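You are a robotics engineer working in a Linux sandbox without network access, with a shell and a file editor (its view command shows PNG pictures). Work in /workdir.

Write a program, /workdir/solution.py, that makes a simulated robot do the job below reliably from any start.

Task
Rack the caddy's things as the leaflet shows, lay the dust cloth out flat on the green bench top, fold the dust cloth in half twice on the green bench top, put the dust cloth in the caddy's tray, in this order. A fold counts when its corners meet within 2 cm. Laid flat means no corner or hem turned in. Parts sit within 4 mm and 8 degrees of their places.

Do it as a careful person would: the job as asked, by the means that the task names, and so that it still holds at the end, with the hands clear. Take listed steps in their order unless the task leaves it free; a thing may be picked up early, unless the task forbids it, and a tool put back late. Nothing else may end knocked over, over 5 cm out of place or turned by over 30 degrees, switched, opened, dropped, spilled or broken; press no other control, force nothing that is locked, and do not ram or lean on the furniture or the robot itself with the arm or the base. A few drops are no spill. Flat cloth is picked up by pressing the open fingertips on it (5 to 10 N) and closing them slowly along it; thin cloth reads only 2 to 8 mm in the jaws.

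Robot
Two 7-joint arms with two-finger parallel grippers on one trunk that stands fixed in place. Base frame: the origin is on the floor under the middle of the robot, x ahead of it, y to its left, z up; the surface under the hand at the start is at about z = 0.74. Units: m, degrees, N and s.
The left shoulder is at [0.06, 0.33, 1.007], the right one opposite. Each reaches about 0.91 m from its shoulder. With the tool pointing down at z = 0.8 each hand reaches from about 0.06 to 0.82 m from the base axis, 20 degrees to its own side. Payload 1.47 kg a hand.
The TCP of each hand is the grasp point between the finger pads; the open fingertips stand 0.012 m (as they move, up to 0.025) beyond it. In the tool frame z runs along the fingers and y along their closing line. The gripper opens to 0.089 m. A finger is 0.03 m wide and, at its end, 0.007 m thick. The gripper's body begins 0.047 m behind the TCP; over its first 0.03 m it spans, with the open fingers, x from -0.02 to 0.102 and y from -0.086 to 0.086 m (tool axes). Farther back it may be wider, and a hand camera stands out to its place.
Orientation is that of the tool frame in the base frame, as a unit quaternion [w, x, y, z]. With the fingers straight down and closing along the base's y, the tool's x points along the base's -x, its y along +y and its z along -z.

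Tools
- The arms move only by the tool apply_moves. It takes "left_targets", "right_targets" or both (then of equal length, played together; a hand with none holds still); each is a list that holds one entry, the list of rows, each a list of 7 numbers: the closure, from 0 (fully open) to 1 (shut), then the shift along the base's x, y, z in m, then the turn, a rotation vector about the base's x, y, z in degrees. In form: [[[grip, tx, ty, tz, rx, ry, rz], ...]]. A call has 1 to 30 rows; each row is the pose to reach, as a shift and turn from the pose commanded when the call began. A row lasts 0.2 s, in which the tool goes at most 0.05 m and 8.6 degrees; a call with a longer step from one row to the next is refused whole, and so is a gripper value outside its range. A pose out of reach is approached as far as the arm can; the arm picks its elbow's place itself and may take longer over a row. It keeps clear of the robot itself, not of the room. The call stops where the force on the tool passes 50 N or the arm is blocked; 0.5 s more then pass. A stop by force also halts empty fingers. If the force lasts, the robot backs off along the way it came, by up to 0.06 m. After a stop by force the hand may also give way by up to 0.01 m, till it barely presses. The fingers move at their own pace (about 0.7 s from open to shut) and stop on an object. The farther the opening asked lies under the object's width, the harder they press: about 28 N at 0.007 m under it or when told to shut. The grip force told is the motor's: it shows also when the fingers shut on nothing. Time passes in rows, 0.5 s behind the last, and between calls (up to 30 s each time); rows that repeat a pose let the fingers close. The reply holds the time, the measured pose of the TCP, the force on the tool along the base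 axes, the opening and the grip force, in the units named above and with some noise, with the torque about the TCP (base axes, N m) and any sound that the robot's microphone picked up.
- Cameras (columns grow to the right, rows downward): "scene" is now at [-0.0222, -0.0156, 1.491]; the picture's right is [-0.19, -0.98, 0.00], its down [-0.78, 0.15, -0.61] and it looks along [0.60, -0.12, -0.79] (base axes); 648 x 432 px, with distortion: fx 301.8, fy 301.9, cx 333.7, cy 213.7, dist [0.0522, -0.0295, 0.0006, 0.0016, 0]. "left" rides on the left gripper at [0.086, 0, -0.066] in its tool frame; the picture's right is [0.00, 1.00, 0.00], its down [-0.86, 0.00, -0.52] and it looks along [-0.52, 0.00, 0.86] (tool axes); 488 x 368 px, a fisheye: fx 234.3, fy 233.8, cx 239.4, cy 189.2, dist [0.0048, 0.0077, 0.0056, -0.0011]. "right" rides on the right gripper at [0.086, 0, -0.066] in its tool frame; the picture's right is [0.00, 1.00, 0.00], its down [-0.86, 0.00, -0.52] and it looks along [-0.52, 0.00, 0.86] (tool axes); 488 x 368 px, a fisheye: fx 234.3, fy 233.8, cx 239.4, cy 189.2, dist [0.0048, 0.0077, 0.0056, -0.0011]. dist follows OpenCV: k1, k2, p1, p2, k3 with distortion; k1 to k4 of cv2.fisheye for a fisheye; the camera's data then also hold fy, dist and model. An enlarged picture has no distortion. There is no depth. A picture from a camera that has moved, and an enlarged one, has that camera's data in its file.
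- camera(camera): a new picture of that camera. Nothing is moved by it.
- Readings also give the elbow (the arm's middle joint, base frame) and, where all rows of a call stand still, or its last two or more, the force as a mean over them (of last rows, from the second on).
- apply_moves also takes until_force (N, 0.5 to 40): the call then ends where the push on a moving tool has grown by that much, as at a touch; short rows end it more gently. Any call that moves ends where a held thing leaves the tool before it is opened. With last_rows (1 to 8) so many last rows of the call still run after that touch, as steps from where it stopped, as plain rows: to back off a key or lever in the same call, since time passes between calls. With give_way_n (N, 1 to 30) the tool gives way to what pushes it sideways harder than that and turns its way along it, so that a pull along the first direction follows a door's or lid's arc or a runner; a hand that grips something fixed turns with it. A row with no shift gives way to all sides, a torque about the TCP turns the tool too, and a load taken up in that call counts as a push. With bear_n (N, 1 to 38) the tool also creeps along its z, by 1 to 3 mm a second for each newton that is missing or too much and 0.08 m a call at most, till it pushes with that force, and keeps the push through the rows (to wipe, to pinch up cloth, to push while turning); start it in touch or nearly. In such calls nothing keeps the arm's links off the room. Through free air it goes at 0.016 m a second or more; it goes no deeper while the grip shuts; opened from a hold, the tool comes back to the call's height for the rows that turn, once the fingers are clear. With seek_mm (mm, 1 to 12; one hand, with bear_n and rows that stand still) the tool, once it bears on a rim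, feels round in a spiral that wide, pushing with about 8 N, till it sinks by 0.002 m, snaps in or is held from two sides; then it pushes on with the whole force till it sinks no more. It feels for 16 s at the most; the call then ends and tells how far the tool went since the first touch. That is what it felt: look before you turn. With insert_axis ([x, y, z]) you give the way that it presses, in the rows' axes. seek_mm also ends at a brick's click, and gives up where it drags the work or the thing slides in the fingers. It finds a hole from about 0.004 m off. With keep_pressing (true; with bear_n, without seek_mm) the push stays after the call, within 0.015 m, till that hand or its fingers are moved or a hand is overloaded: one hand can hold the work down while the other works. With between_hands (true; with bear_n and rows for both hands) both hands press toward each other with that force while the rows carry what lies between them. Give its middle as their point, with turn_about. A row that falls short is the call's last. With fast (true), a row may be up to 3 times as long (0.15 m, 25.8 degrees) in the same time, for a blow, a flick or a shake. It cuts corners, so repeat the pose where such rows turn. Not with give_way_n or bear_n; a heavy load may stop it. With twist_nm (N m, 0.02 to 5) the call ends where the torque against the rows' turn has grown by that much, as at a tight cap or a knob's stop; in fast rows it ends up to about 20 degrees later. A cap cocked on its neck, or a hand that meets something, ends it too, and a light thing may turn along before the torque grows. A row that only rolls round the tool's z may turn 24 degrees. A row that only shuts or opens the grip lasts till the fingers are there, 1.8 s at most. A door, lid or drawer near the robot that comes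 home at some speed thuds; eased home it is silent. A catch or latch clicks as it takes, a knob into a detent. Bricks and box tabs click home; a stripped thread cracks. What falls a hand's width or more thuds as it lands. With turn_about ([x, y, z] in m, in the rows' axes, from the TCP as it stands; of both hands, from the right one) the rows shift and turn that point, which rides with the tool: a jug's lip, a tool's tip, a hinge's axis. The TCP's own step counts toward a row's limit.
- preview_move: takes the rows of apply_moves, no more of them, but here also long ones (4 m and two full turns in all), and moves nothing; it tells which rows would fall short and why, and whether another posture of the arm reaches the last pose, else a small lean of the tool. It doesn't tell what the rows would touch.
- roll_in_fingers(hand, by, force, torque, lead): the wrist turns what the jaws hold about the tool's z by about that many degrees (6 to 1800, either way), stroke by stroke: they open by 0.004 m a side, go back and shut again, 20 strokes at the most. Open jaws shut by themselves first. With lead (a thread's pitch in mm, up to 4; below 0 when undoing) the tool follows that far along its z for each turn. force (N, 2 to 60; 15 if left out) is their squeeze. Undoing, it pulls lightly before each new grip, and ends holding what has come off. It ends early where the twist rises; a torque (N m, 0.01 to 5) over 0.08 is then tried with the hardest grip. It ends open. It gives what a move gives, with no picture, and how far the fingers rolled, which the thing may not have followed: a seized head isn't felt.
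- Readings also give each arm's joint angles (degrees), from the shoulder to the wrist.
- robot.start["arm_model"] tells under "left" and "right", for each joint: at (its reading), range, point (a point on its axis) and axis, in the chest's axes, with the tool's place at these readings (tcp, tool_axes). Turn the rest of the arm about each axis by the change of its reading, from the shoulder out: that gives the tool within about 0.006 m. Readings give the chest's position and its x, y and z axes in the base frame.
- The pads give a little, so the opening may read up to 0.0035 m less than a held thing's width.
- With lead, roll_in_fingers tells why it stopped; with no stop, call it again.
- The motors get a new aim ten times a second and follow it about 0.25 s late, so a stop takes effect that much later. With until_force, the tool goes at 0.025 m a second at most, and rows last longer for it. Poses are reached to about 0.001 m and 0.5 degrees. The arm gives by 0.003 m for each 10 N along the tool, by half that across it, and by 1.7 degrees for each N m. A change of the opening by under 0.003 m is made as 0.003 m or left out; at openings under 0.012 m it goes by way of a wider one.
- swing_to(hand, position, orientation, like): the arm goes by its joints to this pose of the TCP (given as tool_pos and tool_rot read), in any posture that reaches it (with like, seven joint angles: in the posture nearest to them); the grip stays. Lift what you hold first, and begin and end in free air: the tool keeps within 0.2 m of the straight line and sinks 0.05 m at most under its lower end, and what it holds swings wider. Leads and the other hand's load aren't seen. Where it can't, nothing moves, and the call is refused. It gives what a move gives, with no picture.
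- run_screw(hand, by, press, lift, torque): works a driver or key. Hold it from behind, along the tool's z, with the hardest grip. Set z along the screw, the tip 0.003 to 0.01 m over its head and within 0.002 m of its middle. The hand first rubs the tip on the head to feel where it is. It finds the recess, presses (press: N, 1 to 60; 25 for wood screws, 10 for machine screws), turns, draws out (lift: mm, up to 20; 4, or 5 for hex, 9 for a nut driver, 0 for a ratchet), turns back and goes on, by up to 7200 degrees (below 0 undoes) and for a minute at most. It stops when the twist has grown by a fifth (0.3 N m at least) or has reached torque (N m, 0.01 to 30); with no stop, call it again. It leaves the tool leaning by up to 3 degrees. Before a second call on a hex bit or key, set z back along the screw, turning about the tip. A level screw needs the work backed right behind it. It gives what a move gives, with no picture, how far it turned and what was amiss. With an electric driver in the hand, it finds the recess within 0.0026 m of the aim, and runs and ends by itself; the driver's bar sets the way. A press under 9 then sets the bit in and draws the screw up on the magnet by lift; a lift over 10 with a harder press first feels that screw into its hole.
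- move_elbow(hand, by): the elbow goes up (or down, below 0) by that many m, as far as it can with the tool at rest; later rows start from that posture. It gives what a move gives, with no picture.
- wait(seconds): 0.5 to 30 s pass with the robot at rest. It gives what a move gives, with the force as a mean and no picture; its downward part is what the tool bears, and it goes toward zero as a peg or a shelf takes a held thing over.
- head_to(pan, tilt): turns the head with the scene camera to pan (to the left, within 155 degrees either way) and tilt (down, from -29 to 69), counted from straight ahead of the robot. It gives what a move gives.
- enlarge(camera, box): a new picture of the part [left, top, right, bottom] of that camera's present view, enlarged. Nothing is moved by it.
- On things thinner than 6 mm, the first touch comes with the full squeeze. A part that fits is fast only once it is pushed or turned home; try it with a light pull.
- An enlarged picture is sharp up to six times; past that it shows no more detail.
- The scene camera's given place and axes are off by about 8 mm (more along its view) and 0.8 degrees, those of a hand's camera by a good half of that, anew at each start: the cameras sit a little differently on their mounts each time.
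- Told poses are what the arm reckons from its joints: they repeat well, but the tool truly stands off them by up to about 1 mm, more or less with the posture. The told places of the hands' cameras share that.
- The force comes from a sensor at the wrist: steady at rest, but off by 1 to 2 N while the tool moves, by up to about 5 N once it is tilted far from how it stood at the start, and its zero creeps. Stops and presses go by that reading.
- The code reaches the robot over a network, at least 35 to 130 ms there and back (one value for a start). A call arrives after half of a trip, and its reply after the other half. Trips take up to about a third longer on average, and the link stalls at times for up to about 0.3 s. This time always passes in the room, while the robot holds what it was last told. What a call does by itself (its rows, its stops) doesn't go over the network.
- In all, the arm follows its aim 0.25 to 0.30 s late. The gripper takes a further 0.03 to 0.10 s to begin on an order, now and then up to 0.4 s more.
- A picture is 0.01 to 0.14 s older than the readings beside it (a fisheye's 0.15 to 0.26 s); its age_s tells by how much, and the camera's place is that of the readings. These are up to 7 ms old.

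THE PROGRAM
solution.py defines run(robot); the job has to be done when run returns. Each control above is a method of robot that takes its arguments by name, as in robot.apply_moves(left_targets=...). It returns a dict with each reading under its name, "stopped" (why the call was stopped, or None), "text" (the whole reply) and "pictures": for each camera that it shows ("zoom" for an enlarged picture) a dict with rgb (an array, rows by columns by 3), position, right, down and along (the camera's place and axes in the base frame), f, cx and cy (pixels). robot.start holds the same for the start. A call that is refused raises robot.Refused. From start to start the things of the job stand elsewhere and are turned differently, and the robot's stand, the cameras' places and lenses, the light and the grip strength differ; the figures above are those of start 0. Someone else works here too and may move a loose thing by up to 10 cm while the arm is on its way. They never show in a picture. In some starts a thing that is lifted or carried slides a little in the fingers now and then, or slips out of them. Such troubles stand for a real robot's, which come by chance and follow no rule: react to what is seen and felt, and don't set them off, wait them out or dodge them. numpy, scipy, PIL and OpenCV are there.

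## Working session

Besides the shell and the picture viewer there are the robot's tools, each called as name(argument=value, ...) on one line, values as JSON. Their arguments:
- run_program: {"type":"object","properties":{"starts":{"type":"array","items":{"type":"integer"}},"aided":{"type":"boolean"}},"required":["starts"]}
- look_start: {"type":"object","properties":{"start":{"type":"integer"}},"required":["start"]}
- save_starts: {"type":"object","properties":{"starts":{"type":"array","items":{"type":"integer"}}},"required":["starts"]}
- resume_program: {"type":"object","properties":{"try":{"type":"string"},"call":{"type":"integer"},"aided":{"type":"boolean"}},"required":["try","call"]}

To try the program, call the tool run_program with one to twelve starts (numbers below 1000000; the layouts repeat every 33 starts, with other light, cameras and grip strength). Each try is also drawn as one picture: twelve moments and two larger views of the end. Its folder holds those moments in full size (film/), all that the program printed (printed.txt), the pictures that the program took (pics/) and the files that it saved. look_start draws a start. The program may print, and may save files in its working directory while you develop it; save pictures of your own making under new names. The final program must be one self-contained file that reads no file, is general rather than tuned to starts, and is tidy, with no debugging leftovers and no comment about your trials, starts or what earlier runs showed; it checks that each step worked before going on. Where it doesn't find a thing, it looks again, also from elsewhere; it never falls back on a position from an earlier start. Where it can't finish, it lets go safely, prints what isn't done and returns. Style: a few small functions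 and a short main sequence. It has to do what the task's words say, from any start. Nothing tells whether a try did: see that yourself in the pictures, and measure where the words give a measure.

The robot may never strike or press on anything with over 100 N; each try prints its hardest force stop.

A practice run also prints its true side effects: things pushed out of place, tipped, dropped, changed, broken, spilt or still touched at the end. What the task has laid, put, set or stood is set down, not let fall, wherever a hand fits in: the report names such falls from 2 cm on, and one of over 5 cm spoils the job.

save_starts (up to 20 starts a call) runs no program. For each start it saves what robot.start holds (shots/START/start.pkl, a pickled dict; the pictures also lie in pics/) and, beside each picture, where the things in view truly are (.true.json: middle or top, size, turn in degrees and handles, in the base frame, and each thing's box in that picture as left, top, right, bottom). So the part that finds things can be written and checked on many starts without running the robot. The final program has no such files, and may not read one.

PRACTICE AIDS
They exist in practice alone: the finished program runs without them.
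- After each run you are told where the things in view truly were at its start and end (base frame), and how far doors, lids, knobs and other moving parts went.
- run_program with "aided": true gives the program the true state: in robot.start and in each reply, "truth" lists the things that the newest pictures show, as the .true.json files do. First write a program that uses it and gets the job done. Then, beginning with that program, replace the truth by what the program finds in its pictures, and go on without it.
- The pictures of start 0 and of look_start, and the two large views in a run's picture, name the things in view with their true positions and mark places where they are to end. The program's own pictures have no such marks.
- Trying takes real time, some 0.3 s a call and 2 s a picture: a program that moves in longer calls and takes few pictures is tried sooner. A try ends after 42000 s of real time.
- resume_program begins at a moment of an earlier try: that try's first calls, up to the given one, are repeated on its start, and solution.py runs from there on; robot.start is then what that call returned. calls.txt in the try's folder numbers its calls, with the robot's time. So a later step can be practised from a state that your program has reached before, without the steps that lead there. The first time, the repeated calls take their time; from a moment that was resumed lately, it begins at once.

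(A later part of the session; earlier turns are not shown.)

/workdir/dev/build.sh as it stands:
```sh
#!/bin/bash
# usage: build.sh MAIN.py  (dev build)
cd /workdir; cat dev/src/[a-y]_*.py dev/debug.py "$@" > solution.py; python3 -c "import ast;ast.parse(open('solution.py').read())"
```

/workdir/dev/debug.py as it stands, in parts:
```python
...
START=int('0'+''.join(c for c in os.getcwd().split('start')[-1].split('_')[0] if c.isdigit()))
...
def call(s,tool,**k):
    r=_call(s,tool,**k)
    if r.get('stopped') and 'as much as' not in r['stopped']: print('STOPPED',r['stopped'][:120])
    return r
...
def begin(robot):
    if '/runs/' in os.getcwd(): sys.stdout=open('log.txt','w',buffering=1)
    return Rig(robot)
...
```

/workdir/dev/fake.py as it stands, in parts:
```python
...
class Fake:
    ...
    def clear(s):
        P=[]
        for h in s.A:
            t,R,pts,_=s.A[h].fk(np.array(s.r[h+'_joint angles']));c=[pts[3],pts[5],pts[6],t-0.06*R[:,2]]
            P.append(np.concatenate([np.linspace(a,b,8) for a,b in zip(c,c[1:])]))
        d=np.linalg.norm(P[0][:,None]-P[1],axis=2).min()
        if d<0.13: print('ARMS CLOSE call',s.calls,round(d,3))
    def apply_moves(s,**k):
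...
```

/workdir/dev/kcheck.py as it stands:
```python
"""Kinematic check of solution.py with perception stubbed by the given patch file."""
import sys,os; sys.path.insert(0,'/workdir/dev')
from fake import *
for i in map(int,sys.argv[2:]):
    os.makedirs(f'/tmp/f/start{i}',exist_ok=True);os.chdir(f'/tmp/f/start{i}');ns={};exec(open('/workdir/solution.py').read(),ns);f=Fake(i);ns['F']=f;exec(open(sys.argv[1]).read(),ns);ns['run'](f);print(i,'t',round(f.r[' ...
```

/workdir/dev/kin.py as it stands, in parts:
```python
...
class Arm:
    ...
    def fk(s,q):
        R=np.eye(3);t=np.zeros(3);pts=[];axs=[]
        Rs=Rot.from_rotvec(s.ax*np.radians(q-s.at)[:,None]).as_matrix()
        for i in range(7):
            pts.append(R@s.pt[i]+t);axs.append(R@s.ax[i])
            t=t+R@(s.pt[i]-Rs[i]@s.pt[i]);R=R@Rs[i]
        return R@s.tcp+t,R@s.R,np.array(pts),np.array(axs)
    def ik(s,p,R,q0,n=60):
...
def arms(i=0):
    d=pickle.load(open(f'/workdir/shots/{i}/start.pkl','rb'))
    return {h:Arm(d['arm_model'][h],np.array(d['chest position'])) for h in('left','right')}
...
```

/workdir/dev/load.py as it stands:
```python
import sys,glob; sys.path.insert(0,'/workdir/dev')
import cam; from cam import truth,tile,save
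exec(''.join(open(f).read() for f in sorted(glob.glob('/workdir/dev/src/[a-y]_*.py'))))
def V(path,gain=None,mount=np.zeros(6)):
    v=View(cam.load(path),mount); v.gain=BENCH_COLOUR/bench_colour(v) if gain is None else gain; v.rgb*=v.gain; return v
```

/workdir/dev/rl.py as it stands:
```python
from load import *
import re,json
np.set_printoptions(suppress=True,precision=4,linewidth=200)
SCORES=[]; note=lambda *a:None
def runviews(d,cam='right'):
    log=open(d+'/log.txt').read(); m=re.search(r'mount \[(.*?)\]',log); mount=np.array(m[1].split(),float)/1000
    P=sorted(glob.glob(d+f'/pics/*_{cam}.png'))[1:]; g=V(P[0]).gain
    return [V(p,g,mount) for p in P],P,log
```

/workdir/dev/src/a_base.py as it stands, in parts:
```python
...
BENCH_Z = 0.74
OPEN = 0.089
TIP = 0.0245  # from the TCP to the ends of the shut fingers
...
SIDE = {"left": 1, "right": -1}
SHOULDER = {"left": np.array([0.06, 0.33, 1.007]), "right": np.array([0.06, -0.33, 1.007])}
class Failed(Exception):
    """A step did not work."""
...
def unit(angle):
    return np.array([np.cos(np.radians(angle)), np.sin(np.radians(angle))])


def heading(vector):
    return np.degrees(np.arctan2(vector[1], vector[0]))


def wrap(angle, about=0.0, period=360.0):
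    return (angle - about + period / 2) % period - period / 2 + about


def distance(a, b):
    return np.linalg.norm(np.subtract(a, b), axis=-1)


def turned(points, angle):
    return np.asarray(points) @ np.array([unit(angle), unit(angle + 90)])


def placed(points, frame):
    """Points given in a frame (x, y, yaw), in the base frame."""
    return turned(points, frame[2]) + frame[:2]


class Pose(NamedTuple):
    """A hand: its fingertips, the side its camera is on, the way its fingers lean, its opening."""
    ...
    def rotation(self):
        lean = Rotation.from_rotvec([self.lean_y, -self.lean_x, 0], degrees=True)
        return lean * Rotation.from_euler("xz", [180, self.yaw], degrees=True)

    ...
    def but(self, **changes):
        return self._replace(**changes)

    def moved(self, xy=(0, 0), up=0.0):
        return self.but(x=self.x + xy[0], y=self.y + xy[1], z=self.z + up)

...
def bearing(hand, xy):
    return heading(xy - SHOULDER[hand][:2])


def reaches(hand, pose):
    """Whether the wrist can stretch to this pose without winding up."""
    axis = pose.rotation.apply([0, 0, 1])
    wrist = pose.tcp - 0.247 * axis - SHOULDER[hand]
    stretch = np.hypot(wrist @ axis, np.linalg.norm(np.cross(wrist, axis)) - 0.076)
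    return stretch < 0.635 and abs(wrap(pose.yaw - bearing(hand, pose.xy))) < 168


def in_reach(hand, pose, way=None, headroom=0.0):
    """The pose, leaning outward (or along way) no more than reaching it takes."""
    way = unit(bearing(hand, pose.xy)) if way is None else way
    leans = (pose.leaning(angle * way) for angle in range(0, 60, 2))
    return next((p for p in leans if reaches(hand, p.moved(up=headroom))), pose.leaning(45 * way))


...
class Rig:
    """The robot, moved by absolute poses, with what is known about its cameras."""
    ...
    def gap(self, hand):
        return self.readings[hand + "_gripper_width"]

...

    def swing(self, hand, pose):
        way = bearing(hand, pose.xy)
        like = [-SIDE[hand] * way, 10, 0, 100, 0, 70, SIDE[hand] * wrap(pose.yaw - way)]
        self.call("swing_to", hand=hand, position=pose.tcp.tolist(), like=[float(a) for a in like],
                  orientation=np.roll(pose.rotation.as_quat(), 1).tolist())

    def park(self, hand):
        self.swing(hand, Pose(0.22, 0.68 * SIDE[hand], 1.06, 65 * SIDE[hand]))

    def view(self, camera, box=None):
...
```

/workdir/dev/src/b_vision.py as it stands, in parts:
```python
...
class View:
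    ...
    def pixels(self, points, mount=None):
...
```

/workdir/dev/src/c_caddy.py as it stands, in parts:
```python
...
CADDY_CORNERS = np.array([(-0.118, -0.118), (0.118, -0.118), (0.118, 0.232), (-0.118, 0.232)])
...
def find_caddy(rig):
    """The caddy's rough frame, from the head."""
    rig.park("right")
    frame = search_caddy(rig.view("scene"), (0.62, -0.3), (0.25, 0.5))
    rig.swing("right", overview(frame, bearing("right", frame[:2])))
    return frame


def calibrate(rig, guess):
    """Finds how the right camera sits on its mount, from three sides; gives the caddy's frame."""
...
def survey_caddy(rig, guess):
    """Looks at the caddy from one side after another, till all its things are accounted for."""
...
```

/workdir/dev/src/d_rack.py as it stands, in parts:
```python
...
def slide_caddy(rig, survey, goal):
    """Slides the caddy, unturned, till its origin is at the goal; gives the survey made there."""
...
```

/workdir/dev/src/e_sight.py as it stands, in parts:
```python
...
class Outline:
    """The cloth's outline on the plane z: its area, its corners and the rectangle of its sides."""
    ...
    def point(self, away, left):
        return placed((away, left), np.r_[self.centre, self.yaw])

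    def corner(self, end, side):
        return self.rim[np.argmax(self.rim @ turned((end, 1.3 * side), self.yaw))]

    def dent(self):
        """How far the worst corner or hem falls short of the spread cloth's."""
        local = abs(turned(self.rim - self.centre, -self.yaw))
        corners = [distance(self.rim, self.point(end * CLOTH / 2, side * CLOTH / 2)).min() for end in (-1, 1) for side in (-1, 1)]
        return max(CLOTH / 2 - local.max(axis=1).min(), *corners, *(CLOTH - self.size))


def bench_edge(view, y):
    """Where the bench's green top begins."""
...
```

```bash
cd /workdir/dev; grep -n -A12 "^def fold1" cl4.py | cut -c1-240; cat > src/f_cloth.py <<'E'


# -------------------------------------------------------- handling the cloth

HEM_GRIP = 0.026  # how much of a hem the fingers take when it juts over the bench's edge
VIEW_BOX = [60, 40, 420, 280]


class Zone(NamedTuple):
    """The free part of the bench: its near edge and its middle."""
    edge: float
    y: float


def finger_end(width):
    """How far the fingers stand beyond the TCP at this opening."""
    return np.interp(width, [0, 0.035, 0.05, 0.07, OPEN], [TIP, TIP, 0.0228, 0.0184, 0.012])


def with_width(pose, width, still):
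    """The pose at another opening, with the finger on the side still staying where it is."""
    _, closing, fingers = pose.rotation.as_matrix().T
    shift = (closing * np.sign(closing[:2] @ still) * (pose.width - width) / 2
             + fingers * (finger_end(pose.width) - finger_end(width)))
    return pose.moved(shift[:2], shift[2]).but(width=width)


def poses(rig, hands=SIDE):
    return {hand: rig.pose(hand) for hand in hands}


def check_cloth_held(rig, hands):
    if any(rig.gap(hand) < 0.0006 for hand in hands):
        raise Failed("the cloth is not in the fingers")


def withdraw(rig):
    """Takes both hands up and apart."""
    up = {hand: in_reach(hand, pose.but(z=max(pose.z, 0.92))) for hand, pose in poses(rig).items()}
    rig.move({"left": [up["left"], Pose(0.36, 0.5, 1.0, np.clip(up["left"].yaw, -90, 90))],
              "right": [up["right"], Pose(0.42, -0.2, 1.02, np.clip(up["right"].yaw, -30, 60))]})


def look_down(rig, xy, yaw=0.0):
    rig.move({"right": in_reach("right", Pose(*xy - 0.045 * unit(yaw), 1.045, yaw, *12 * unit(yaw)), unit(yaw))}, rest=1)
    return rig.view("right", VIEW_BOX)


def see_cloth(rig, zone, z=BENCH_Z + 0.002):
    withdraw(rig)
    middle = np.array([zone.edge + CLOTH / 2, zone.y])
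    outline = Outline(look_down(rig, middle), middle, z)
    rig.seen(outline, zone)
    return outline


def pressing(hand, xy, z, yaw, width, lean=0):
    """A pose with both fingertips on the plane z, leaning only in the plane between the fingers."""
    way = unit(wrap(yaw, bearing(hand, xy), 180))
    pose = in_reach(hand, Pose(*xy, z, yaw, *lean * way, width), way, headroom=0.06)
    return pose.moved(up=0.015 * np.sin(np.radians(np.hypot(pose.lean_x, pose.lean_y))))


def touch_down(rig, holds, gap):
    rig.move({hand: [in_reach(hand, hold.but(z=0.88)), hold.moved(up=0.04), hold.moved(up=gap)] for hand, hold in holds.items()})
    for hand, hold in holds.items():
        if not rig.move({hand: hold.moved(up=-0.012)}, step=0.005, until_force=3):
            raise Failed("the fingers felt nothing under them")


def pinch(rig, holds, gap=0.012):
    """Pinches the cloth up with these hands, wider and harder with one that missed it."""
    for force in (8, 10, 12):
        touch_down(rig, holds, gap)
        rig.move(poses(rig, holds), rest=3, bear_n=force)
        rig.move({hand: [pose.but(width=pose.width / 2), pose.but(width=0)] for hand, pose in poses(rig, holds).items()},
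                 rest=1, bear_n=force)
        rig.move({hand: pose.moved(up=0.03) for hand, pose in poses(rig, holds).items()}, step=0.015)
        rig.log('pinched', holds)
        holds = {hand: hold.but(width=hold.width + 0.008) for hand, hold in holds.items() if rig.gap(hand) < 0.0006}
        if not holds:
            return
    raise Failed("the cloth could not be pinched up")


def corner_holds(outline, end, z):
    """Pinches at the two corners of the outline's near or far hem."""
    corners = {hand: outline.corner(end, side) for hand, side in SIDE.items()}
    along, inward = unit(outline.yaw + 90), -end * unit(outline.yaw)
    if end == NEAR:
        return {hand: pressing(hand, corners[hand] + 0.029 * inward - side * inset * along, z, outline.yaw + 90, 0.045, lean)
                for (hand, side), inset, lean in zip(SIDE.items(), (0.014, 0.02), (0, 30))}
    return {hand: pressing(hand, corners[hand] + 0.014 * inward - side * 0.032 * along, z, outline.yaw, 0.05, 24)
            for hand, side in SIDE.items()}


def hang_and_lay(rig, zone):
    """Hangs the cloth taut from its held corners and lays it toward the robot.

    The hands open beyond the bench's edge, where the pinched hem can spring out.
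    """
    start = poses(rig)
    span = start["left"].xy - start["right"].xy
    middle, half, askew = start["right"].xy + span / 2, distance(span, 0) / 2 - 0.004, wrap(heading(span) - 90)

    def pair(xy, z, half, askew=0.0):
        return {hand: in_reach(hand, Pose(*xy + SIDE[hand] * half * unit(90 + askew), z, 90 * round(pose.yaw / 90) + askew, width=0))
                for hand, pose in start.items()}

    def follow(pairs, **options):
        rig.move({hand: [pair[hand] for pair in pairs] for hand in SIDE}, **options)

    free = np.array([0.52, zone.y])
    rig.move({hand: in_reach(hand, pose.but(z=0.93)) for hand, pose in start.items()}, step=0.035)
    follow([pair(0.7 * middle + 0.3 * free, 1.09, half, 0.6 * askew), pair(free, 1.1, half)], step=0.04)
    check_cloth_held(rig, SIDE)
    follow([pair(free, 1.1, CLOTH / 2)], step=0.005, until_force=2)
    half = distance(rig.pose("left").xy, rig.pose("right").xy) / 2 - 0.003
    rig.log(f'taut {half:.3f}', SIDE)
    way = [pair((zone.edge + x, zone.y) * np.ones(2), z, half) for x, z in ((0.3, 1.06), (0.25, 1.005), (0.02, 0.775), (-0.03, 0.75))]
    follow(way[:1], step=0.035, rest=1)
    follow(way[1:], step=0.025)
    check_cloth_held(rig, SIDE)
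    rig.move({hand: pose.but(width=0.05) for hand, pose in poses(rig).items()}, rest=1)
    rig.move({hand: pose.moved(-0.01 * AWAY, 0.06) for hand, pose in poses(rig).items()}, step=0.02)


def draw_in(rig, zone, outline):
    """Draws the spread cloth wholly onto the bench with a fingertip on each far corner."""
    ends = {hand: np.array([zone.edge + CLOTH - 0.017, zone.y + side * (CLOTH / 2 - 0.025)]) for hand, side in SIDE.items()}
    starts = {hand: outline.corner(FAR, side) - turned((0.02, side * 0.025), outline.yaw) for hand, side in SIDE.items()}
    holds = {hand: pressing(hand, ends[hand], BENCH_Z + 0.002, 0, 0).moved(starts[hand] - ends[hand]) for hand in SIDE}
    touch_down(rig, holds, 0.012)
    rig.move({hand: pose.moved(ends[hand] - starts[hand]) for hand, pose in poses(rig).items()}, step=0.008, bear_n=3)
    rig.log('drawn', SIDE)


def spread_cloth(rig, zone, holds):
    """Lays the cloth out flat; gives its outline."""
    pinch(rig, holds, gap=0.03)
    for _ in range(3):
        hang_and_lay(rig, zone)
        draw_in(rig, zone, see_cloth(rig, zone))
        outline = see_cloth(rig, zone)
        if outline.dent() < 0.025:
            return outline
        pinch(rig, corner_holds(outline, FAR, BENCH_Z + 0.002))
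    raise Failed("the cloth would not lie flat")


def fold_once(rig, zone, outline):
    """Lifts the cloth by its middle line and lays it to the left, its near end jutting over the edge."""
    width, hang, drag = 0.05, CLOTH / 2 - 0.025, 0.04
    far = pressing("right", outline.point(outline.size[0] / 2 - 0.025, 0), BENCH_Z + 0.002, outline.yaw, width)
    near = pressing("left", outline.point(0.025 - outline.size[0] / 2, 0), BENCH_Z + 0.002, outline.yaw, width, min(far.lean_x, 24))
    pinch(rig, {"left": near, "right": far})
    start = poses(rig)
    span = distance(start["left"].xy, start["right"].xy)
    middle = np.array([zone.edge - HEM_GRIP + CLOTH / 2, min(zone.y + CLOTH / 4, 0) + CLOTH / 4 - width / 2])
    way = ((-hang - drag, hang + 0.015), (-hang, hang - 0.02), (-0.03, 0.035), (0, 0.012))
    rig.move({hand: in_reach(hand, pose.but(z=BENCH_Z + hang + 0.025)) for hand, pose in start.items()}, step=0.02)
    rig.move({hand: [in_reach(hand, Pose(*middle + (-SIDE[hand] * span / 2, y), BENCH_Z + z, 0, pose.lean_x, 0, 0)) for y, z in way]
              for hand, pose in start.items()}, step=0.02)
    check_cloth_held(rig, SIDE)
    rig.move({hand: pose.but(width=0.024) for hand, pose in poses(rig).items()}, rest=1)
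    rig.move({hand: [pose.moved(up=0.008), pose.moved(0.03 * LEFT, 0.012), pose.moved(0.03 * LEFT, 0.05)]
              for hand, pose in poses(rig).items()}, step=0.012)


def grip_hem(rig, holds):
    """Comes up under the hem that juts over the edge and shuts on its faces, ending in these poses."""
    wide = {hand: with_width(hold, 0.085, -AWAY) for hand, hold in holds.items()}
    dip = 0.085 * np.sin(np.radians(wide["right"].lean_x)) - 0.022
    rig.move({hand: [pose.moved(-0.04 * AWAY, 0.1), pose.moved(-0.04 * AWAY, -dip)] for hand, pose in wide.items()})
    rig.log('under', holds)
    rig.move({hand: [pose.moved(-0.004 * AWAY, -dip), pose] for hand, pose in wide.items()}, step=0.008)
    rig.peek(holds["right"].xy, 0.13)
    rig.move({hand: [with_width(hold, width, -AWAY) for width in np.linspace(0.075, 0, 7)] for hand, hold in holds.items()}, rest=2)
    rig.log('hem', holds)
    check_cloth_held(rig, holds)


def free_hem(rig, hands, back):
    """Opens the upper fingers and draws the lower ones out from under the hem."""
    opened = {hand: with_width(pose, 0.03, back) for hand, pose in poses(rig, hands).items()}
    rig.move(opened, rest=1)
    rig.move({hand: [pose.moved(0.015 * back), pose.moved(0.03 * back, 0.02), pose.moved(0.035 * back, 0.06)]
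              for hand, pose in opened.items()}, step=0.01)


def fold_again(rig, zone, strip):
    """Takes the strip by its near end, draws it up over the edge, and folds that end back onto the other."""
    middle = strip.point(-strip.size[0] / 2, 0)[1]
    depth = zone.edge - 0.004 - (strip.point(strip.size[0] / 2, 0)[0] - CLOTH)
    note('depth', depth)

    def pair(x, z, lean):
        return {hand: in_reach(hand, Pose(zone.edge + x, middle + side * 0.06, BENCH_Z + z, 90 * side, lean, -7 * side, 0), AWAY)
                for hand, side in SIDE.items()}

    def follow(way, **options):
        rig.move({hand: [pair(*key)[hand] for key in way] for hand in SIDE}, **options)

    follow([(-0.02, 0.2, 10)])
    grip_hem(rig, pair(-0.004, 0.002, LEAN))
    reach = CLOTH - depth
    follow([(-0.02, 0.05, 35), (-0.04, 0.2, 10), (-0.04, reach + 0.03, 0)], step=0.03)
    follow([(-0.04, 0.21, 0)], step=0.03, rest=1)
    rig.peek((zone.edge - 0.04, middle), 0.2, 0.8)
    follow([(0.12, 0.07, 10), (reach, 0.03, 20)], step=0.025)
    check_cloth_held(rig, SIDE)
    rig.peek((zone.edge + 0.12, middle), 0.16)
    follow([(0.25, 0.09, 20), (0.175, 0.125, 20), (0.09, 0.08, 28), (0.006 + depth, 0.012, 35)], step=0.02)
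    rig.log('folded', SIDE)
    rig.peek((zone.edge + 0.08, middle), 0.12)
    free_hem(rig, SIDE, -AWAY)


def push_to_edge(rig, zone, packet):
    """Pushes the folded cloth by its crease till its near side juts over the edge."""
    start = in_reach("right", Pose(*packet.point(packet.size[0] / 2 + 0.03, 0), BENCH_Z + 0.003, 0, width=0), AWAY, 0.06)
    start = start.moved(up=0.015 * np.sin(np.radians(start.lean_x)) + finger_end(OPEN) - TIP).but(width=OPEN)
    end = start.but(x=zone.edge - HEM_GRIP - 0.004 + packet.size[0] + 0.015)
    rig.move({"right": [start.moved(up=0.06), start]})
    rig.move({"right": [end, end.moved(0.01 * AWAY), end.moved(0.01 * AWAY, 0.04)]}, step=0.008)


def lift_packet(rig, zone, packet):
    """Takes the folded cloth by its four hems; gives the hold's place along them."""
    y = packet.point(-packet.size[0] / 2, INSET - packet.size[1] / 2)[1]
    hold = Pose(zone.edge - 0.004, y, BENCH_Z + 0.002, 90, LEAN, 0, 0)
    rig.move({"right": hold.but(z=0.94, lean_x=10, width=OPEN)})
    grip_hem(rig, {"right": hold})
    rig.move({"right": [hold.moved(0.01 * AWAY, 0.06).but(lean_x=30), hold.moved(0.1 * AWAY, 0.2).but(lean_x=0)]}, step=0.02)
    rig.peek((zone.edge + 0.1, y), 0.14, 0.85)
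    check_cloth_held(rig, ["right"])


def lay_packet(rig, centre, yaw, floor):
    """Lays the hanging packet round this centre, its crease toward yaw."""
    def pose(x, z, lean):
        return Pose(*placed((x, INSET - CLOTH / 4), np.r_[centre, yaw]), floor + z, yaw + 90, *lean * unit(yaw), 0)

    rig.move({"right": [in_reach("right", pose(0.09, z, 0)) for z in (0.29, 0.17)]}, step=0.025, rest=1)
    way = ((0.08, 0.15, 0), (0.05, 0.13, 8), (-0.005, 0.085, 20), (-0.04, 0.04, 30), (HEM_GRIP - CLOTH / 4, 0.012, 35))
    rig.move({"right": [in_reach("right", pose(*key)) for key in way]}, step=0.015)
    rig.peek(centre, 0.13)
    free_hem(rig, ["right"], -unit(yaw))
E
cat >> debug.py <<'E'
def _corners(s,tag):
    T=s.true('dust cloth')
    if T:
        C=np.array(T[0]['own_corners']); x0=X0[0]
        print(' ',tag,'true',((C-[x0,0,.74])*1000).round().astype(int).tolist(),'top',T[0]['top_z'],'open',T[0]['lies_open'],'spread',round(1000*max(distance(a[:2],b[:2]) for a in C for b in C)))
def _seen(s,o,zone):
    print('seen t',s.readings['t'],'c',((o.centre-[X0[0],0])*1000).round(),'size',(o.size*1000).round(),'yaw',round(o.yaw,1),'area',round(o.area/CLOTH**2,3),'dent',round(o.dent()*1000)); _corners(s,'')
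def _peek(s,xy,r,z=0.76):
    if not hasattr(s,'head'): s.head=s.view('scene')
    X=np.r_[xy,z]; u,v=s.head.pixels(X); k=302*r/distance(X,s.head.position)
    s.call('enlarge',camera='scene',box=[int(max(0,u-1.5*k)),int(max(0,v-k)),int(min(648,u+1.5*k)),int(min(432,v+k))]); _corners(s,'peek')
X0=[0]; Rig.seen=_seen; Rig.peek=_peek
_move=Rig.move
def move(s,paths,*a,**k):
    r=_move(s,paths,*a,**k)
    if not k.get('until_force') and not k.get('bear_n'):
        for h,p in paths.items():
            p=Pose(*np.atleast_2d(p)[-1]); q=s.pose(h); e=distance(p[:3],q[:3]); t=np.degrees((p.rotation*q.rotation.inv()).magnitude())
            if e>0.004 or t>2: print('SHORT',h,sys._getframe(1).f_code.co_name,np.round(p,3),round(e,3),round(t),s.readings[h+'_joint angles'])
    return r
Rig.move=move
E
cat > m_cloth.py <<'E'
LEAN=(50,42)[START//33%2]; INSET=(0.035,0.06,0.085)[START//33%3]
def run(robot):
    rig=begin(robot); note('LEAN',LEAN,'INSET',INSET)
    try:
        rig.park('left'); rig.call('head_to',pan=0,tilt=50); X0[0]=rig.true('green bench top')[0]['top'][0]-0.32
        survey=survey_caddy(rig,calibrate(rig,find_caddy(rig)))
        scene=rig.view('scene'); heap=Outline(scene,(0.62,0.25),0.76); y=min(0,heap.rim[:,1].min()-0.215)
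        need=placed(CADDY_CORNERS,survey.frame)[:,1].max()-(y-0.2)
        if need>0.012: survey=slide_caddy(rig,survey,survey.frame[:2]-[0,need])
        edge=bench_edge(look_down(rig,np.array([bench_edge(scene,0)+0.15,y])),y); zone=Zone(edge,y); note('zone',zone,'true',X0[0])
        heap=Outline(look_down(rig,heap.centre,bearing('right',heap.centre)),heap.centre,0.75)
        note('heap',heap.corner(NEAR,1)-[X0[0],0],heap.corner(NEAR,-1)-[X0[0],0],heap.yaw); _corners(rig,'heap')
        holds=corner_holds(heap,NEAR,0.7465)
        for h in('right','left'): rig.swing(h,in_reach(h,holds[h].but(z=0.9)))
        outline=spread_cloth(rig,zone,holds); note('FLAT')
        fold_once(rig,zone,outline); strip=see_cloth(rig,zone,0.745); note('FOLD1')
        fold_again(rig,zone,strip); packet=see_cloth(rig,zone,0.748); note('FOLD2')
        push_to_edge(rig,zone,packet); packet=see_cloth(rig,zone,0.748); note('PUSHED')
        lift_packet(rig,zone,packet); lay_packet(rig,np.array([zone.edge+0.17,zone.y]),0,BENCH_Z); see_cloth(rig,zone,0.748); note('CARRIED')
    except Failed as e: print('FAILED',e); rig.log('fail',SIDE); rig.view('scene'); rig.view('right')
E
cat > /tmp/pc.py <<'E'
import types
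note=lambda *a:None; Rig.log=lambda *a:None; Rig.view=lambda *a:None; Rig.audit=lambda *a:None; Rig.seen=lambda *a:None; Rig.peek=lambda *a:None; _corners=lambda *a:None
Rig.gap=lambda *a:0.003; Rig.holds=lambda *a:True
T=[t for t in F.r['truth'] if t['name']=="caddy's tray"][0]; fr=np.r_[T['top'][:2],T['yaw']]
HC=np.array([t for t in F.r['truth'] if t['name']=="dust cloth"][0]['own_corners'])[:,:2]; x0=[t for t in F.r['truth'] if t['name']=="green bench top"][0]['top'][0]-.32
search_caddy=lambda *a:fr; fit_edges=lambda v,s,e,c,*a:(c,np.zeros(6),1); survey_caddy=lambda *a:types.SimpleNamespace(frame=fr); slide_caddy=lambda r,s,g:s; bench_edge=lambda *a:x0
N=[0]; yc=min(0,HC[:,1].min()-.215); ys=min(yc+.085,0)
def init(s,v,c,z):
    k=N[0]; N[0]+=1; s.area=.1
    if k<2: s.centre=HC.mean(0); s.yaw=heading(HC[1]-HC[2])-90; s.size=np.array([.2,.2]); s.rim=HC; return
    cx,cy,a,b=[(.1,yc,.32,.34),(.173,yc,.34,.34),(.144,ys,.34,.17),(.09,ys,.17,.17),(.06,ys,.17,.17),(.17,yc,.17,.17)][k-2]
    s.centre=np.array([x0+cx,cy]); s.yaw=0; s.size=np.array([a,b]); s.rim=s.centre+s.size/2*np.array([(1,1),(1,-1),(-1,-1),(-1,1)])
Outline.__init__=init
_mv=Rig.move
def mv(s,p,*a,**k):
    b=F.bad; F.bad=min(F.bad,0); r=_mv(s,p,*a,**k)
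    if F.bad: print('   in',sys._getframe(1).f_code.co_name,sys._getframe(2).f_code.co_name,F.bad)
    F.bad+=b; return r or 'until_force' in k
Rig.move=mv
E
./build.sh dev/m_cloth.py; ./py kcheck.py /tmp/pc.py 0 2 14 13 32 25 2>&1 | cut -c1-150 | tail -70
```

```text
48:def fold1(g,C,c,hem,w=0.05,stroke=0.03):
49-    Q=order(C);m=dict(left=(Q[0]+Q[3])/2,right=(Q[1]+Q[2])/2);a=U(m['left']-m['right']);d=np.array([a[1],-a[0]]); mid=(m['left']+m['right'])/2
50-    def make(h,t): return tip_pose(h,m[h]-SIDE[h]*a*(0.025+0.01*t)+d*0.002,0.742,heading(a),w+0.01*t,yaw=wrap(heading(a*SIDE[h]),90*SIDE[h]))
51-    goto(g,**{h:make(h,0) for h in SIDE});grab(g,make);lay(g,SIDE,d,0.17-w/2,np.array([hem+0.17-w/2,mid[1]]),stroke,drag=0.03)
52-    C=look(g,c,'fold1'); s=C[np.argsort(C[:,1])]; print('RESULT fold1',spreadof(s[:2]),spreadof(s[2:])); return C
53-def classic(g,c,w=0.06,pin=0.035,force=7,n=8,release='open',low=0.012):
54-    m,a,e,la,ln=sides(outline(g,0.746),unit(90)); print('strip',m.round(3),round(heading(a),1),round(la,3),round(ln,3))
55-    r=la/2-pin; lean=least_lean(e,(m+a*la/2,0.80),(m,0.88),(m-a*la/2,0.82)); ps=pair(m-a*(r+w/2),e,0.743,w,lean); enter(g,ps)
56-    squeeze2(g,ps,force,n,a); K=lambda s,z,w=0: pair(m+a*s,e,0.74+z,w,lean)
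57-    def go(pts,**k): g.move(**{h:[K(*p)[h] for p in pts] for h in SIDE},**k)
58-    go([(-r+0.03,0.05),(-0.02,r-0.025),(0.02,r-0.025),(r-0.03,0.045),(r-0.003,low)],step=0.02); g.cloth('down')
59-    if release=='open': go([(r,low,0.03),(r+0.005,low+0.01,0.06),(r+0.005,0.09,0.06)],step=0.012,gstep=0.015)
60-    if release=='wide': go([(r+0.012,low,0.03),(r+0.035,low,0.08),(r+0.035,0.09,0.08)],step=0.012,gstep=0.015)
--
64:def fold1(g,C,c,hem,w=0.05,stroke=0.03,way=1):
65-    Q=order(C);m=dict(left=(Q[0]+Q[3])/2,right=(Q[1]+Q[2])/2);a=U(m['left']-m['right']);d=np.array([a[1],-a[0]])*way; mid=(m['left']+m['right'])/2
66-    def make(h,t): return tip_pose(h,m[h]-SIDE[h]*a*(0.025+0.01*t)-d*0.002,0.742,heading(a),w+0.01*t,yaw=wrap(heading(a*SIDE[h]),90*SIDE[h]))
67-    goto(g,**{h:make(h,0) for h in SIDE});grab(g,make);lay(g,SIDE,d,0.17-w/2,np.array([hem+(0.17-w/2 if way==1 else w/2),mid[1]]),stroke,drag=0.03)
68-    C=look(g,c,'fold1'); s=C[np.argsort(C[:,1])]; print('RESULT fold1',spreadof(s[:2]),spreadof(s[2:])); return C
69-def solo(xy,z,ridge,w,lean): 
70-    way=unit(wrap(ridge,heading(np.array(xy)-SHOULDER['right']),180)); return at_tip(pose((0,0),0,heading(way),lean*way,w),[*xy,z+0.015*np.sin(np.radians(lean))])
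71-def solo_lean(ridge,*pts):
72-    l=next(l for l in range(0,60,2) if all(slack('right',solo(xy,z,ridge,0,l))>0 for xy,z in pts)); print('lean',l); return l
73-def classic1(g,c,q,pin=0.035,w=0.06,low=0.010,over=-0.006):
74-    m,a,e,la,ln=sides(outline(g,0.746),unit(90)); print('strip',m.round(3),round(heading(a),1),round(la,3),round(ln,3))
75-    m=m+e*(q-ln/2); r=la/2-pin; lean=solo_lean(heading(e),(m+a*(r+0.03),0.78),(m,0.87)); K=lambda s,z,w=0: solo(m+a*s,0.74+z,heading(e),w,lean)
76-    p=tip_pose('right',m-a*(r+w/2),0.743,heading(e),w); goto(g,right=p); print('GRIP classic',squeeze(g,p,7,8,a))
ARMS CLOSE call 39 0.124
UNREACHABLE call 52 left [0.48  0.013 0.841] 0.005 [ 41.  11.  -6. 134. -51.  12. 173.]
   in follow fold_again 2
UNREACHABLE call 55 right [ 0.392 -0.113  0.874] 0.003 [ 173.   22. -141.  165.  -42.   -1.  166.]
   in withdraw see_cloth 2
0 t 178 calls 71 bad 4
ARMS CLOSE call 38 0.102
UNREACHABLE call 45 right [ 0.374 -0.187  0.9  ] 0.022 [  9. -39.  36. 179.  22.  -4. 113.]
   in grip_hem fold_again 2
UNREACHABLE call 51 right [ 0.467 -0.187  0.828] 0.053 [ 11.   2.  -4. 149. -85.  -3. 173.]
   in follow fold_again 2
2 t 179 calls 70 bad 4
UNREACHABLE call 21 right [ 0.221 -0.202  0.774] 0.031 [ 42. -30.  -6. 179.  -6.  28. -48.]
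   in follow hang_and_lay 1
UNREACHABLE call 22 right [ 0.221 -0.202  0.774] 0.031 [ 42. -30.  -7. 179.  -7.  28. -47.]
   in hang_and_lay spread_cloth 2
UNREACHABLE call 23 right [ 0.218 -0.202  0.79 ] 0.029 [ 44. -36.  -9. 179.  -9.  35. -46.]
   in hang_and_lay spread_cloth 3
14 t 176 calls 70 bad 6
ARMS CLOSE call 38 0.113
UNREACHABLE call 45 right [ 0.474 -0.063  0.9  ] 0.149 [ 15.  -3.  17. 142. -85.  14. 173.]
   in grip_hem fold_again 6
UNREACHABLE call 46 right [ 0.481 -0.064  0.74 ] 0.02 [ -56.  116.   68.  146. -173.   93.  173.]
   in grip_hem fold_again 8
UNREACHABLE call 47 right [ 0.496 -0.064  0.776] 0.004 [ -54.  116.   76.  147. -167.   95.  173.]
   in grip_hem fold_again 7
UNREACHABLE call 48 right [ 0.472 -0.063  0.784] 0.005 [ -52.  116.   82.  149. -155.  100.  173.]
   in follow fold_again 7
UNREACHABLE call 49 right [ 0.461 -0.063  1.085] 0.005 [ -0.  98. 156.  94. -98. 149. 173.]
   in follow fold_again 2
13 t 180 calls 70 bad 30
UNREACHABLE call 52 left [0.447 0.018 0.851] 0.008 [ 21.   6.  16. 139. -51.  15. 173.]
   in follow fold_again 4
UNREACHABLE call 55 left [0.342 0.018 0.907] 0.009 [ 173.   35. -113.  157.   18.   15.  138.]
   in withdraw see_cloth 1
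UNREACHABLE call 70 right [ 0.425 -0.18   0.907] 0.005 [ 173.   29. -144.  166.   -4.    7.  -56.]
   in withdraw see_cloth 1
32 t 177 calls 71 bad 6
UNREACHABLE call 8 right [0.662 0.325 1.06 ] 0.018 [47. 62.  2. 34. -2. 33.  5.]
   in look_down run 3
ARMS CLOSE call 38 0.119
UNREACHABLE call 45 right [ 0.474 -0.063  0.9  ] 0.149 [ 24.  -3.   8. 142. -85.  14. 173.]
   in grip_hem fold_again 6
UNREACHABLE call 46 right [ 0.481 -0.064  0.74 ] 0.02 [ -56.  116.   69.  146. -173.   93.  173.]
   in grip_hem fold_again 8
UNREACHABLE call 47 right [ 0.496 -0.064  0.776] 0.004 [ -54.  116.   76.  147. -167.   95.  173.]
   in grip_hem fold_again 7
UNREACHABLE call 48 right [ 0.472 -0.063  0.784] 0.005 [ -52.  116.   82.  149. -155.  100.  173.]
   in follow fold_again 7
UNREACHABLE call 49 right [ 0.461 -0.063  1.085] 0.005 [ -1.  98. 155.  94. -98. 148. 173.]
   in follow fold_again 2
25 t 181 calls 70 bad 33
```

```bash
cd /workdir/dev; cat > /tmp/t.py <<'E'
from rl import *
import kin
A=kin.arms(0); print(A['right'].rng.tolist(), A['left'].rng.tolist()[0])
def track(hand,q,ps):
    out=[];worst=0
    for a,b in zip(ps,ps[1:]):
        for p in np.linspace(a,b,12):
            p=Pose(*p); q,e=A[hand].ik(p.tcp,p.rotation.as_matrix(),q); worst=max(worst,e)
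        out.append(q.round().astype(int).tolist())
    return out,worst
for hand,x0,ym in(('right',.25,.02),('right',.35,-.06),('right',.4,-.125),('right',.4,0),('right',.5,0),('left',.4,-.125),('left',.5,0)):
    s=SIDE[hand]; P=lambda x,z,l:Pose(x0+x,ym+s*.06,.74+z,90*s,l,-7*s,0)
    ps=[P(-.02,.2,45),P(-.02,0,45),P(-.04,.34,30),P(.31,.03,40),P(.03,.012,35)]
    like=np.array([0,10,0,140,60,-40,110.]); like[[0,2,4,6]]*=1
    q,e=A[hand].ik(ps[0].tcp,ps[0].rotation.as_matrix(),like,200)
    o,w=track(hand,q,ps); print(hand,x0,ym,round(e,4),round(w,4),str([q.round().astype(int).tolist()]+o).replace(' ',''),A[hand].fk(np.array(o[0],float))[2][3].round(2))
E
./py /tmp/t.py
```

```text
[[-175.0, 175.0], [-116.0, 118.0], [-175.0, 175.0], [-3.0, 181.0], [-175.0, 175.0], [-95.0, 178.0], [-175.0, 175.0]] [-175.0, 175.0]
right 0.25 0.02 0.0001 0.0002 [[54,-5,47,142,127,-57,47],[67,41,34,151,84,-68,104],[49,-16,31,113,159,-70,-4],[36,33,13,125,65,-32,63],[52,26,36,154,82,-49,90]] [ 0.12 -0.11  1.2 ]
right 0.35 -0.06 0.0 0.0002 [[44,-22,32,154,126,-38,27],[36,41,34,166,55,-75,105],[54,-23,5,119,158,-63,-25],[51,41,-25,104,128,-2,-2],[121,30,-68,147,169,3,-17]] [ 0.22 -0.17  1.2 ]
right 0.4 -0.125 0.0 0.0007 [[-2,-70,55,176,64,28,85],[-34,-70,118,163,156,28,39],[-15,-66,27,147,33,67,88],[-161,-38,173,118,-4,-16,109],[-138,-16,169,169,16,-39,108]] [-0.15 -0.13  1.08]
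right 0.4 0 0.0 0.0002 [[35,-6,36,141,114,-40,33],[39,38,29,152,58,-64,93],[33,-9,22,105,161,-61,-29],[30,51,5,78,121,-21,-8],[105,35,-52,132,153,-2,1]] [ 0.21 -0.17  1.21]
right 0.5 0 0.0 0.0315 [[26,4,32,131,106,-36,27],[28,39,26,142,50,-55,82],[13,6,34,90,158,-60,-37],[10,80,58,40,90,-45,-31],[-10,61,66,124,64,-64,34]] [ 0.24 -0.21  1.2 ]
left 0.4 -0.125 0.0 0.0076 [[41,20,42,116,107,-59,36],[51,47,29,124,76,-60,74],[29,20,53,81,135,-76,-4],[31,83,55,28,91,-53,-23],[20,58,58,115,75,-67,47]] [0.19 0.12 1.17]
left 0.5 0 0.0 0.0311 [[26,4,32,131,106,-36,26],[28,39,26,142,50,-55,82],[13,5,34,90,158,-60,-37],[10,80,58,40,90,-45,-31],[-10,61,67,124,64,-64,34]] [0.24 0.21 1.2 ]
```

```bash
cd /workdir/dev; python3 - <<'E'
import re
p='src/a_base.py'; s=open(p).read()
s=s.replace('''    """Whether the wrist can stretch to this pose without winding up."""''','''    """Whether the arm can stretch or fold to this pose without winding up its wrist."""''')
s=s.replace("return stretch < 0.635 and abs","return 0.18 < stretch < 0.635 and abs")
s=s.replace('''    """The pose, leaning outward (or along way) no more than reaching it takes."""''','''    """The pose, leaning outward or inward (or along way) no more than reaching it takes."""''')
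s=s.replace("for angle in range(0, 60, 2))\n    return next","for angle in sorted(range(-30, 60, 2), key=abs))\n    return next")
s=s.replace('''    def swing(self, hand, pose):
        way = bearing(hand, pose.xy)
        like = [-SIDE[hand] * way, 10, 0, 100, 0, 70, SIDE[hand] * wrap(pose.yaw - way)]
''','''    def swing(self, hand, pose, like=None):
        way = bearing(hand, pose.xy)
        like = like or [-SIDE[hand] * way, 10, 0, 100, 0, 70, SIDE[hand] * wrap(pose.yaw - way)]
''')
open(p,'w').write(s)
p='src/f_cloth.py'; s=open(p).read()
s=s.replace('''VIEW_BOX =''','''WRIST_TURNED_OVER = [35, -6, 36, 141, 114, -40, 33]  # joints that let a leaning hand keep its camera outward
VIEW_BOX =''')
a=s.index('def withdraw'); b=s.index('def look_down')
s=s[:a]+'''def withdraw(rig):
    """Takes both hands up and apart."""
    rig.move({hand: pose.moved(0.02 * SIDE[hand] * LEFT).but(z=max(pose.z, 0.92), lean_x=max(pose.lean_x, in_reach(hand, pose.but(z=0.92), AWAY).lean_x))
              for hand, pose in poses(rig).items()})
    rig.swing("left", Pose(0.4, 0.45, 1.0, 0))
    rig.swing("right", Pose(0.45, -0.2, 1.02, 0))
    rig.move({hand: pose.but(width=OPEN) for hand, pose in poses(rig).items()})


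'''+s[b:]
s=s.replace('''        return {hand: in_reach(hand, Pose(zone.edge + x, middle + side * 0.06, BENCH_Z + z, 90 * side, lean, -7 * side, 0), AWAY)
                for hand, side in SIDE.items()}''','''        return {hand: Pose(zone.edge + x, middle + side * 0.06, BENCH_Z + z, 90 * side, lean, -7 * side, 0) for hand, side in SIDE.items()}''')
s=s.replace('''    follow([(-0.02, 0.2, 10)])
''','''    for hand, pose in pair(0, 0.2, 45).items():
        rig.swing(hand, pose.moved(0.04 * SIDE[hand] * LEFT), WRIST_TURNED_OVER)
    note('joints', rig.readings['left_joint angles'], rig.readings['right_joint angles'])
''')
s=s.replace("[(-0.02, 0.05, 35), (-0.04, 0.2, 10), (-0.04, reach + 0.03, 0)]","[(-0.02, 0.05, 40), (-0.035, 0.2, 35), (-0.035, reach + 0.03, 30)]")
s=s.replace("follow([(-0.04, 0.21, 0)]","follow([(-0.035, 0.21, 30)]")
s=s.replace("follow([(0.12, 0.07, 10), (reach, 0.03, 20)], step=0.025)","follow([(0.1, 0.12, 35), (reach - 0.04, 0.11, 42)], step=0.02)\n    note('joints', rig.readings['left_joint angles'], rig.readings['right_joint angles'])")
s=s.replace("[(0.25, 0.09, 20), (0.175, 0.125, 20), (0.09, 0.08, 28), (0.006 + depth, 0.012, 35)]","[(0.175, 0.125, 40), (0.09, 0.08, 38), (0.006 + depth, 0.012, 35)]")
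s=s.replace("    for _ in range(3):\n        hang_and_lay","    for _ in range(2):\n        hang_and_lay").replace("if outline.dent() < 0.025:","if outline.dent() < 0.025 or _:")
s=s.replace("Pose(*xy - 0.045 * unit(yaw), 1.045, yaw, *12 * unit(yaw)), unit(yaw))","Pose(*xy - 0.045 * unit(yaw), 1.045, yaw, *12 * unit(yaw)), unit(yaw))")
s=s.replace('''    rig.move({"right": in_reach("right", Pose(*xy - 0.045 * unit(yaw), 1.045, yaw, *12 * unit(yaw)), unit(yaw))}, rest=1)''','''    pose = Pose(*xy - 0.045 * unit(yaw), 1.045, yaw, *12 * unit(yaw))
    too_far = distance(pose.xy, SHOULDER["right"][:2]) - 0.82
    rig.move({"right": in_reach("right", pose.moved(-max(too_far, 0) * unit(yaw)), unit(yaw))}, rest=1)''')
open(p,'w').write(s)
p='fake.py'; s=open(p).read()
s=s.replace("if d<0.13: print('ARMS CLOSE call',s.calls,round(d,3))","if d<0.13: print('ARMS CLOSE call',s.calls,round(d,3),[f.name for f in __import__('traceback').extract_stack()][2:5])")
open(p,'w').write(s)
E
./build.sh dev/m_cloth.py; ./py kcheck.py /tmp/pc.py 0 2 14 13 32 25 2>&1 | cut -c1-150 | tail -70
```

```text
ARMS CLOSE call 45 0.12 ['fold_once', 'mv', 'move']
ARMS CLOSE call 55 0.123 ['fold_again', 'swing', 'call']
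ARMS CLOSE call 59 0.058 ['fold_again', 'follow', 'mv']
ARMS CLOSE call 60 0.048 ['fold_again', 'follow', 'mv']
ARMS CLOSE call 61 0.03 ['fold_again', 'follow', 'mv']
ARMS CLOSE call 64 0.096 ['fold_again', 'free_hem', 'mv']
ARMS CLOSE call 65 0.077 ['see_cloth', 'withdraw', 'mv']
UNREACHABLE call 82 right [ 0.533 -0.119  0.986] 0.004 [-136.  -54.  121.   49. -136.  -93.   93.]
   in lay_packet run 14
UNREACHABLE call 83 right [ 0.656 -0.185  0.924] 0.06 [-150.  -75.   89.   37.  -96.  -93.   81.]
   in lay_packet run 4
0 t 205 calls 90 bad 18
ARMS CLOSE call 44 0.099 ['fold_once', 'mv', 'move']
ARMS CLOSE call 54 0.127 ['fold_again', 'swing', 'call']
ARMS CLOSE call 55 0.102 ['fold_again', 'grip_hem', 'mv']
ARMS CLOSE call 56 0.092 ['fold_again', 'grip_hem', 'mv']
ARMS CLOSE call 57 0.098 ['fold_again', 'grip_hem', 'mv']
ARMS CLOSE call 58 0.124 ['fold_again', 'follow', 'mv']
ARMS CLOSE call 59 0.113 ['fold_again', 'follow', 'mv']
ARMS CLOSE call 63 0.097 ['fold_again', 'free_hem', 'mv']
ARMS CLOSE call 64 0.079 ['see_cloth', 'withdraw', 'mv']
UNREACHABLE call 85 right [ 0.475 -0.272  0.907] 0.004 [ 173.   20. -165.  163.  -10.    1.  -71.]
   in withdraw see_cloth 1
2 t 204 calls 89 bad 1
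ARMS CLOSE call 54 0.13 ['fold_again', 'swing', 'call']
ARMS CLOSE call 58 0.036 ['fold_again', 'follow', 'mv']
ARMS CLOSE call 59 0.033 ['fold_again', 'follow', 'mv']
ARMS CLOSE call 60 0.072 ['fold_again', 'follow', 'mv']
ARMS CLOSE call 63 0.126 ['fold_again', 'free_hem', 'mv']
ARMS CLOSE call 64 0.075 ['see_cloth', 'withdraw', 'mv']
14 t 206 calls 89 bad 0
ARMS CLOSE call 44 0.114 ['fold_once', 'mv', 'move']
ARMS CLOSE call 54 0.118 ['fold_again', 'swing', 'call']
ARMS CLOSE call 58 0.067 ['fold_again', 'follow', 'mv']
ARMS CLOSE call 59 0.046 ['fold_again', 'follow', 'mv']
ARMS CLOSE call 60 0.077 ['fold_again', 'follow', 'mv']
ARMS CLOSE call 61 0.109 ['fold_again', 'follow', 'mv']
ARMS CLOSE call 62 0.101 ['fold_again', 'free_hem', 'mv']
ARMS CLOSE call 63 0.059 ['fold_again', 'free_hem', 'mv']
ARMS CLOSE call 64 0.076 ['see_cloth', 'withdraw', 'mv']
13 t 207 calls 89 bad 0
ARMS CLOSE call 55 0.125 ['fold_again', 'swing', 'call']
ARMS CLOSE call 59 0.049 ['fold_again', 'follow', 'mv']
ARMS CLOSE call 60 0.041 ['fold_again', 'follow', 'mv']
ARMS CLOSE call 61 0.048 ['fold_again', 'follow', 'mv']
ARMS CLOSE call 64 0.105 ['fold_again', 'free_hem', 'mv']
ARMS CLOSE call 65 0.077 ['see_cloth', 'withdraw', 'mv']
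32 t 203 calls 90 bad 0
ARMS CLOSE call 44 0.123 ['fold_once', 'mv', 'move']
ARMS CLOSE call 54 0.118 ['fold_again', 'swing', 'call']
ARMS CLOSE call 58 0.067 ['fold_again', 'follow', 'mv']
ARMS CLOSE call 59 0.046 ['fold_again', 'follow', 'mv']
ARMS CLOSE call 60 0.076 ['fold_again', 'follow', 'mv']
ARMS CLOSE call 61 0.104 ['fold_again', 'follow', 'mv']
ARMS CLOSE call 62 0.095 ['fold_again', 'free_hem', 'mv']
ARMS CLOSE call 63 0.059 ['fold_again', 'free_hem', 'mv']
ARMS CLOSE call 64 0.075 ['see_cloth', 'withdraw', 'mv']
25 t 210 calls 89 bad 0
```

```bash
cd /workdir/dev; cat > /tmp/t.py <<'E'
from rl import *
import kin
A=kin.arms(0)['right']; print(A.fk(np.zeros(7))[2].round(3).tolist(),A.fk(np.zeros(7))[3].round(1).tolist())
A.rng[[4,6]]=[-400,400]; rng=np.random.default_rng(0)
for name,p in(('grip',Pose(.38,-.06,.74,-90,45,7,0)),('top',Pose(.365,-.06,1.08,-90,30,7,0)),('far',Pose(.67,-.06,.85,-90,40,7,0))):
    S={}
    for k in range(260):
        q,e=A.ik(p.tcp,p.rotation.as_matrix(),rng.uniform([-90,0,-120,60,-180,-90,-180],[90,80,120,170,180,120,180]),80)
        if e<.001 and q[1]>0:
            el=A.fk(q)[2][3]; q[[4,6]]=wrap(q[[4,6]])
            if el[2]>1.0: S[(q[5]>0,round(el[1]/.06))]=(el.round(2).tolist(),q.round().astype(int).tolist())
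    print(name); [print('  ',str(S[k]).replace(' ','')) for k in sorted(S)]
E
./py /tmp/t.py
```

```text
[[0.06, -0.33, 1.007], [0.06, -0.33, 1.007], [0.06, -0.33, 1.3], [0.113, -0.33, 1.3], [0.035, -0.33, 1.642], [0.035, -0.33, 1.642], [-0.041, -0.33, 1.739]] [[0.0, 0.0, 1.0], [0.0, 1.0, 0.0], [0.0, -0.0, 1.0], [0.0, 1.0, -0.0], [0.0, -0.0, 1.0], [-0.0, 1.0, -0.0], [-0.0, 0.0, 1.0]]
grip
   ([0.33,-0.26,1.09],[6,67,60,147,51,-93,68])
   ([0.17,-0.16,1.22],[53,34,16,153,58,-57,100])
   ([0.13,-0.14,1.23],[68,33,3,155,56,-51,106])
   ([-0.1,-0.09,1.09],[133,72,-77,159,-43,-36,-143])
   ([0.31,-0.46,1.1],[-37,69,78,159,-135,87,-140])
   ([0.3,-0.43,1.16],[-34,56,77,157,-130,77,-132])
   ([0.24,-0.35,1.24],[-23,32,70,155,-124,59,-120])
   ([0.22,-0.33,1.26],[-17,26,65,154,-123,53,-116])
   ([0.13,-0.25,1.28],[48,11,2,151,-122,34,-103])
   ([0.05,-0.18,1.26],[112,25,-59,147,-128,17,-83])
   ([-0.1,-0.11,1.13],[136,60,-60,142,148,6,38])
top
   ([0.25,-0.36,1.23],[-22,44,119,112,112,-93,12])
   ([0.06,-0.32,1.3],[-132,8,-172,105,158,-61,-26])
   ([0.01,-0.26,1.29],[160,19,-122,104,-177,-59,-50])
   ([-0.02,-0.12,1.2],[121,56,-127,109,-126,-78,-97])
   ([0.02,-0.07,1.14],[108,71,-134,112,-112,-93,-108])
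   ([0.22,-0.5,1.19],[-55,59,139,131,-65,93,-178])
   ([-0.04,-0.41,1.27],[-138,36,-173,137,-16,54,145])
   ([0.36,-0.34,1.03],[-7,95,150,129,-94,146,-169])
   ([0.36,-0.33,1.02],[-4,96,151,129,-96,149,-170])
   ([-0.15,-0.19,1.16],[155,67,-134,134,46,70,96])
   ([-0.14,-0.14,1.12],[145,75,-134,133,55,79,90])
   ([-0.06,-0.06,1.01],[120,98,-143,130,73,107,79])
far
   ([0.36,-0.33,1.04],[-11,84,94,88,58,-79,-10])
   ([0.32,-0.31,1.15],[-6,56,64,92,81,-54,3])
   ([0.26,-0.23,1.21],[22,38,18,89,116,-29,-5])
   ([0.24,-0.19,1.2],[43,39,-17,82,169,-22,-48])
   ([0.21,-0.15,1.18],[61,47,-55,89,-120,-28,-107])
   ([0.2,-0.08,1.07],[71,79,-92,92,-78,-58,-117])
   ([0.31,-0.46,1.11],[-37,68,82,111,-113,59,176])
   ([0.3,-0.44,1.14],[-35,60,76,111,-108,52,179])
   ([0.27,-0.37,1.22],[-22,39,52,109,-94,30,-176])
   ([0.24,-0.3,1.24],[5,28,18,110,-80,14,-178])
   ([0.21,-0.24,1.24],[37,27,-18,114,-53,1,166])
   ([0.17,-0.15,1.22],[67,36,-39,113,56,2,76])
   ([0.13,-0.09,1.17],[84,51,-61,109,85,18,61])
   ([0.09,-0.03,1.01],[94,89,-90,111,110,54,67])
```

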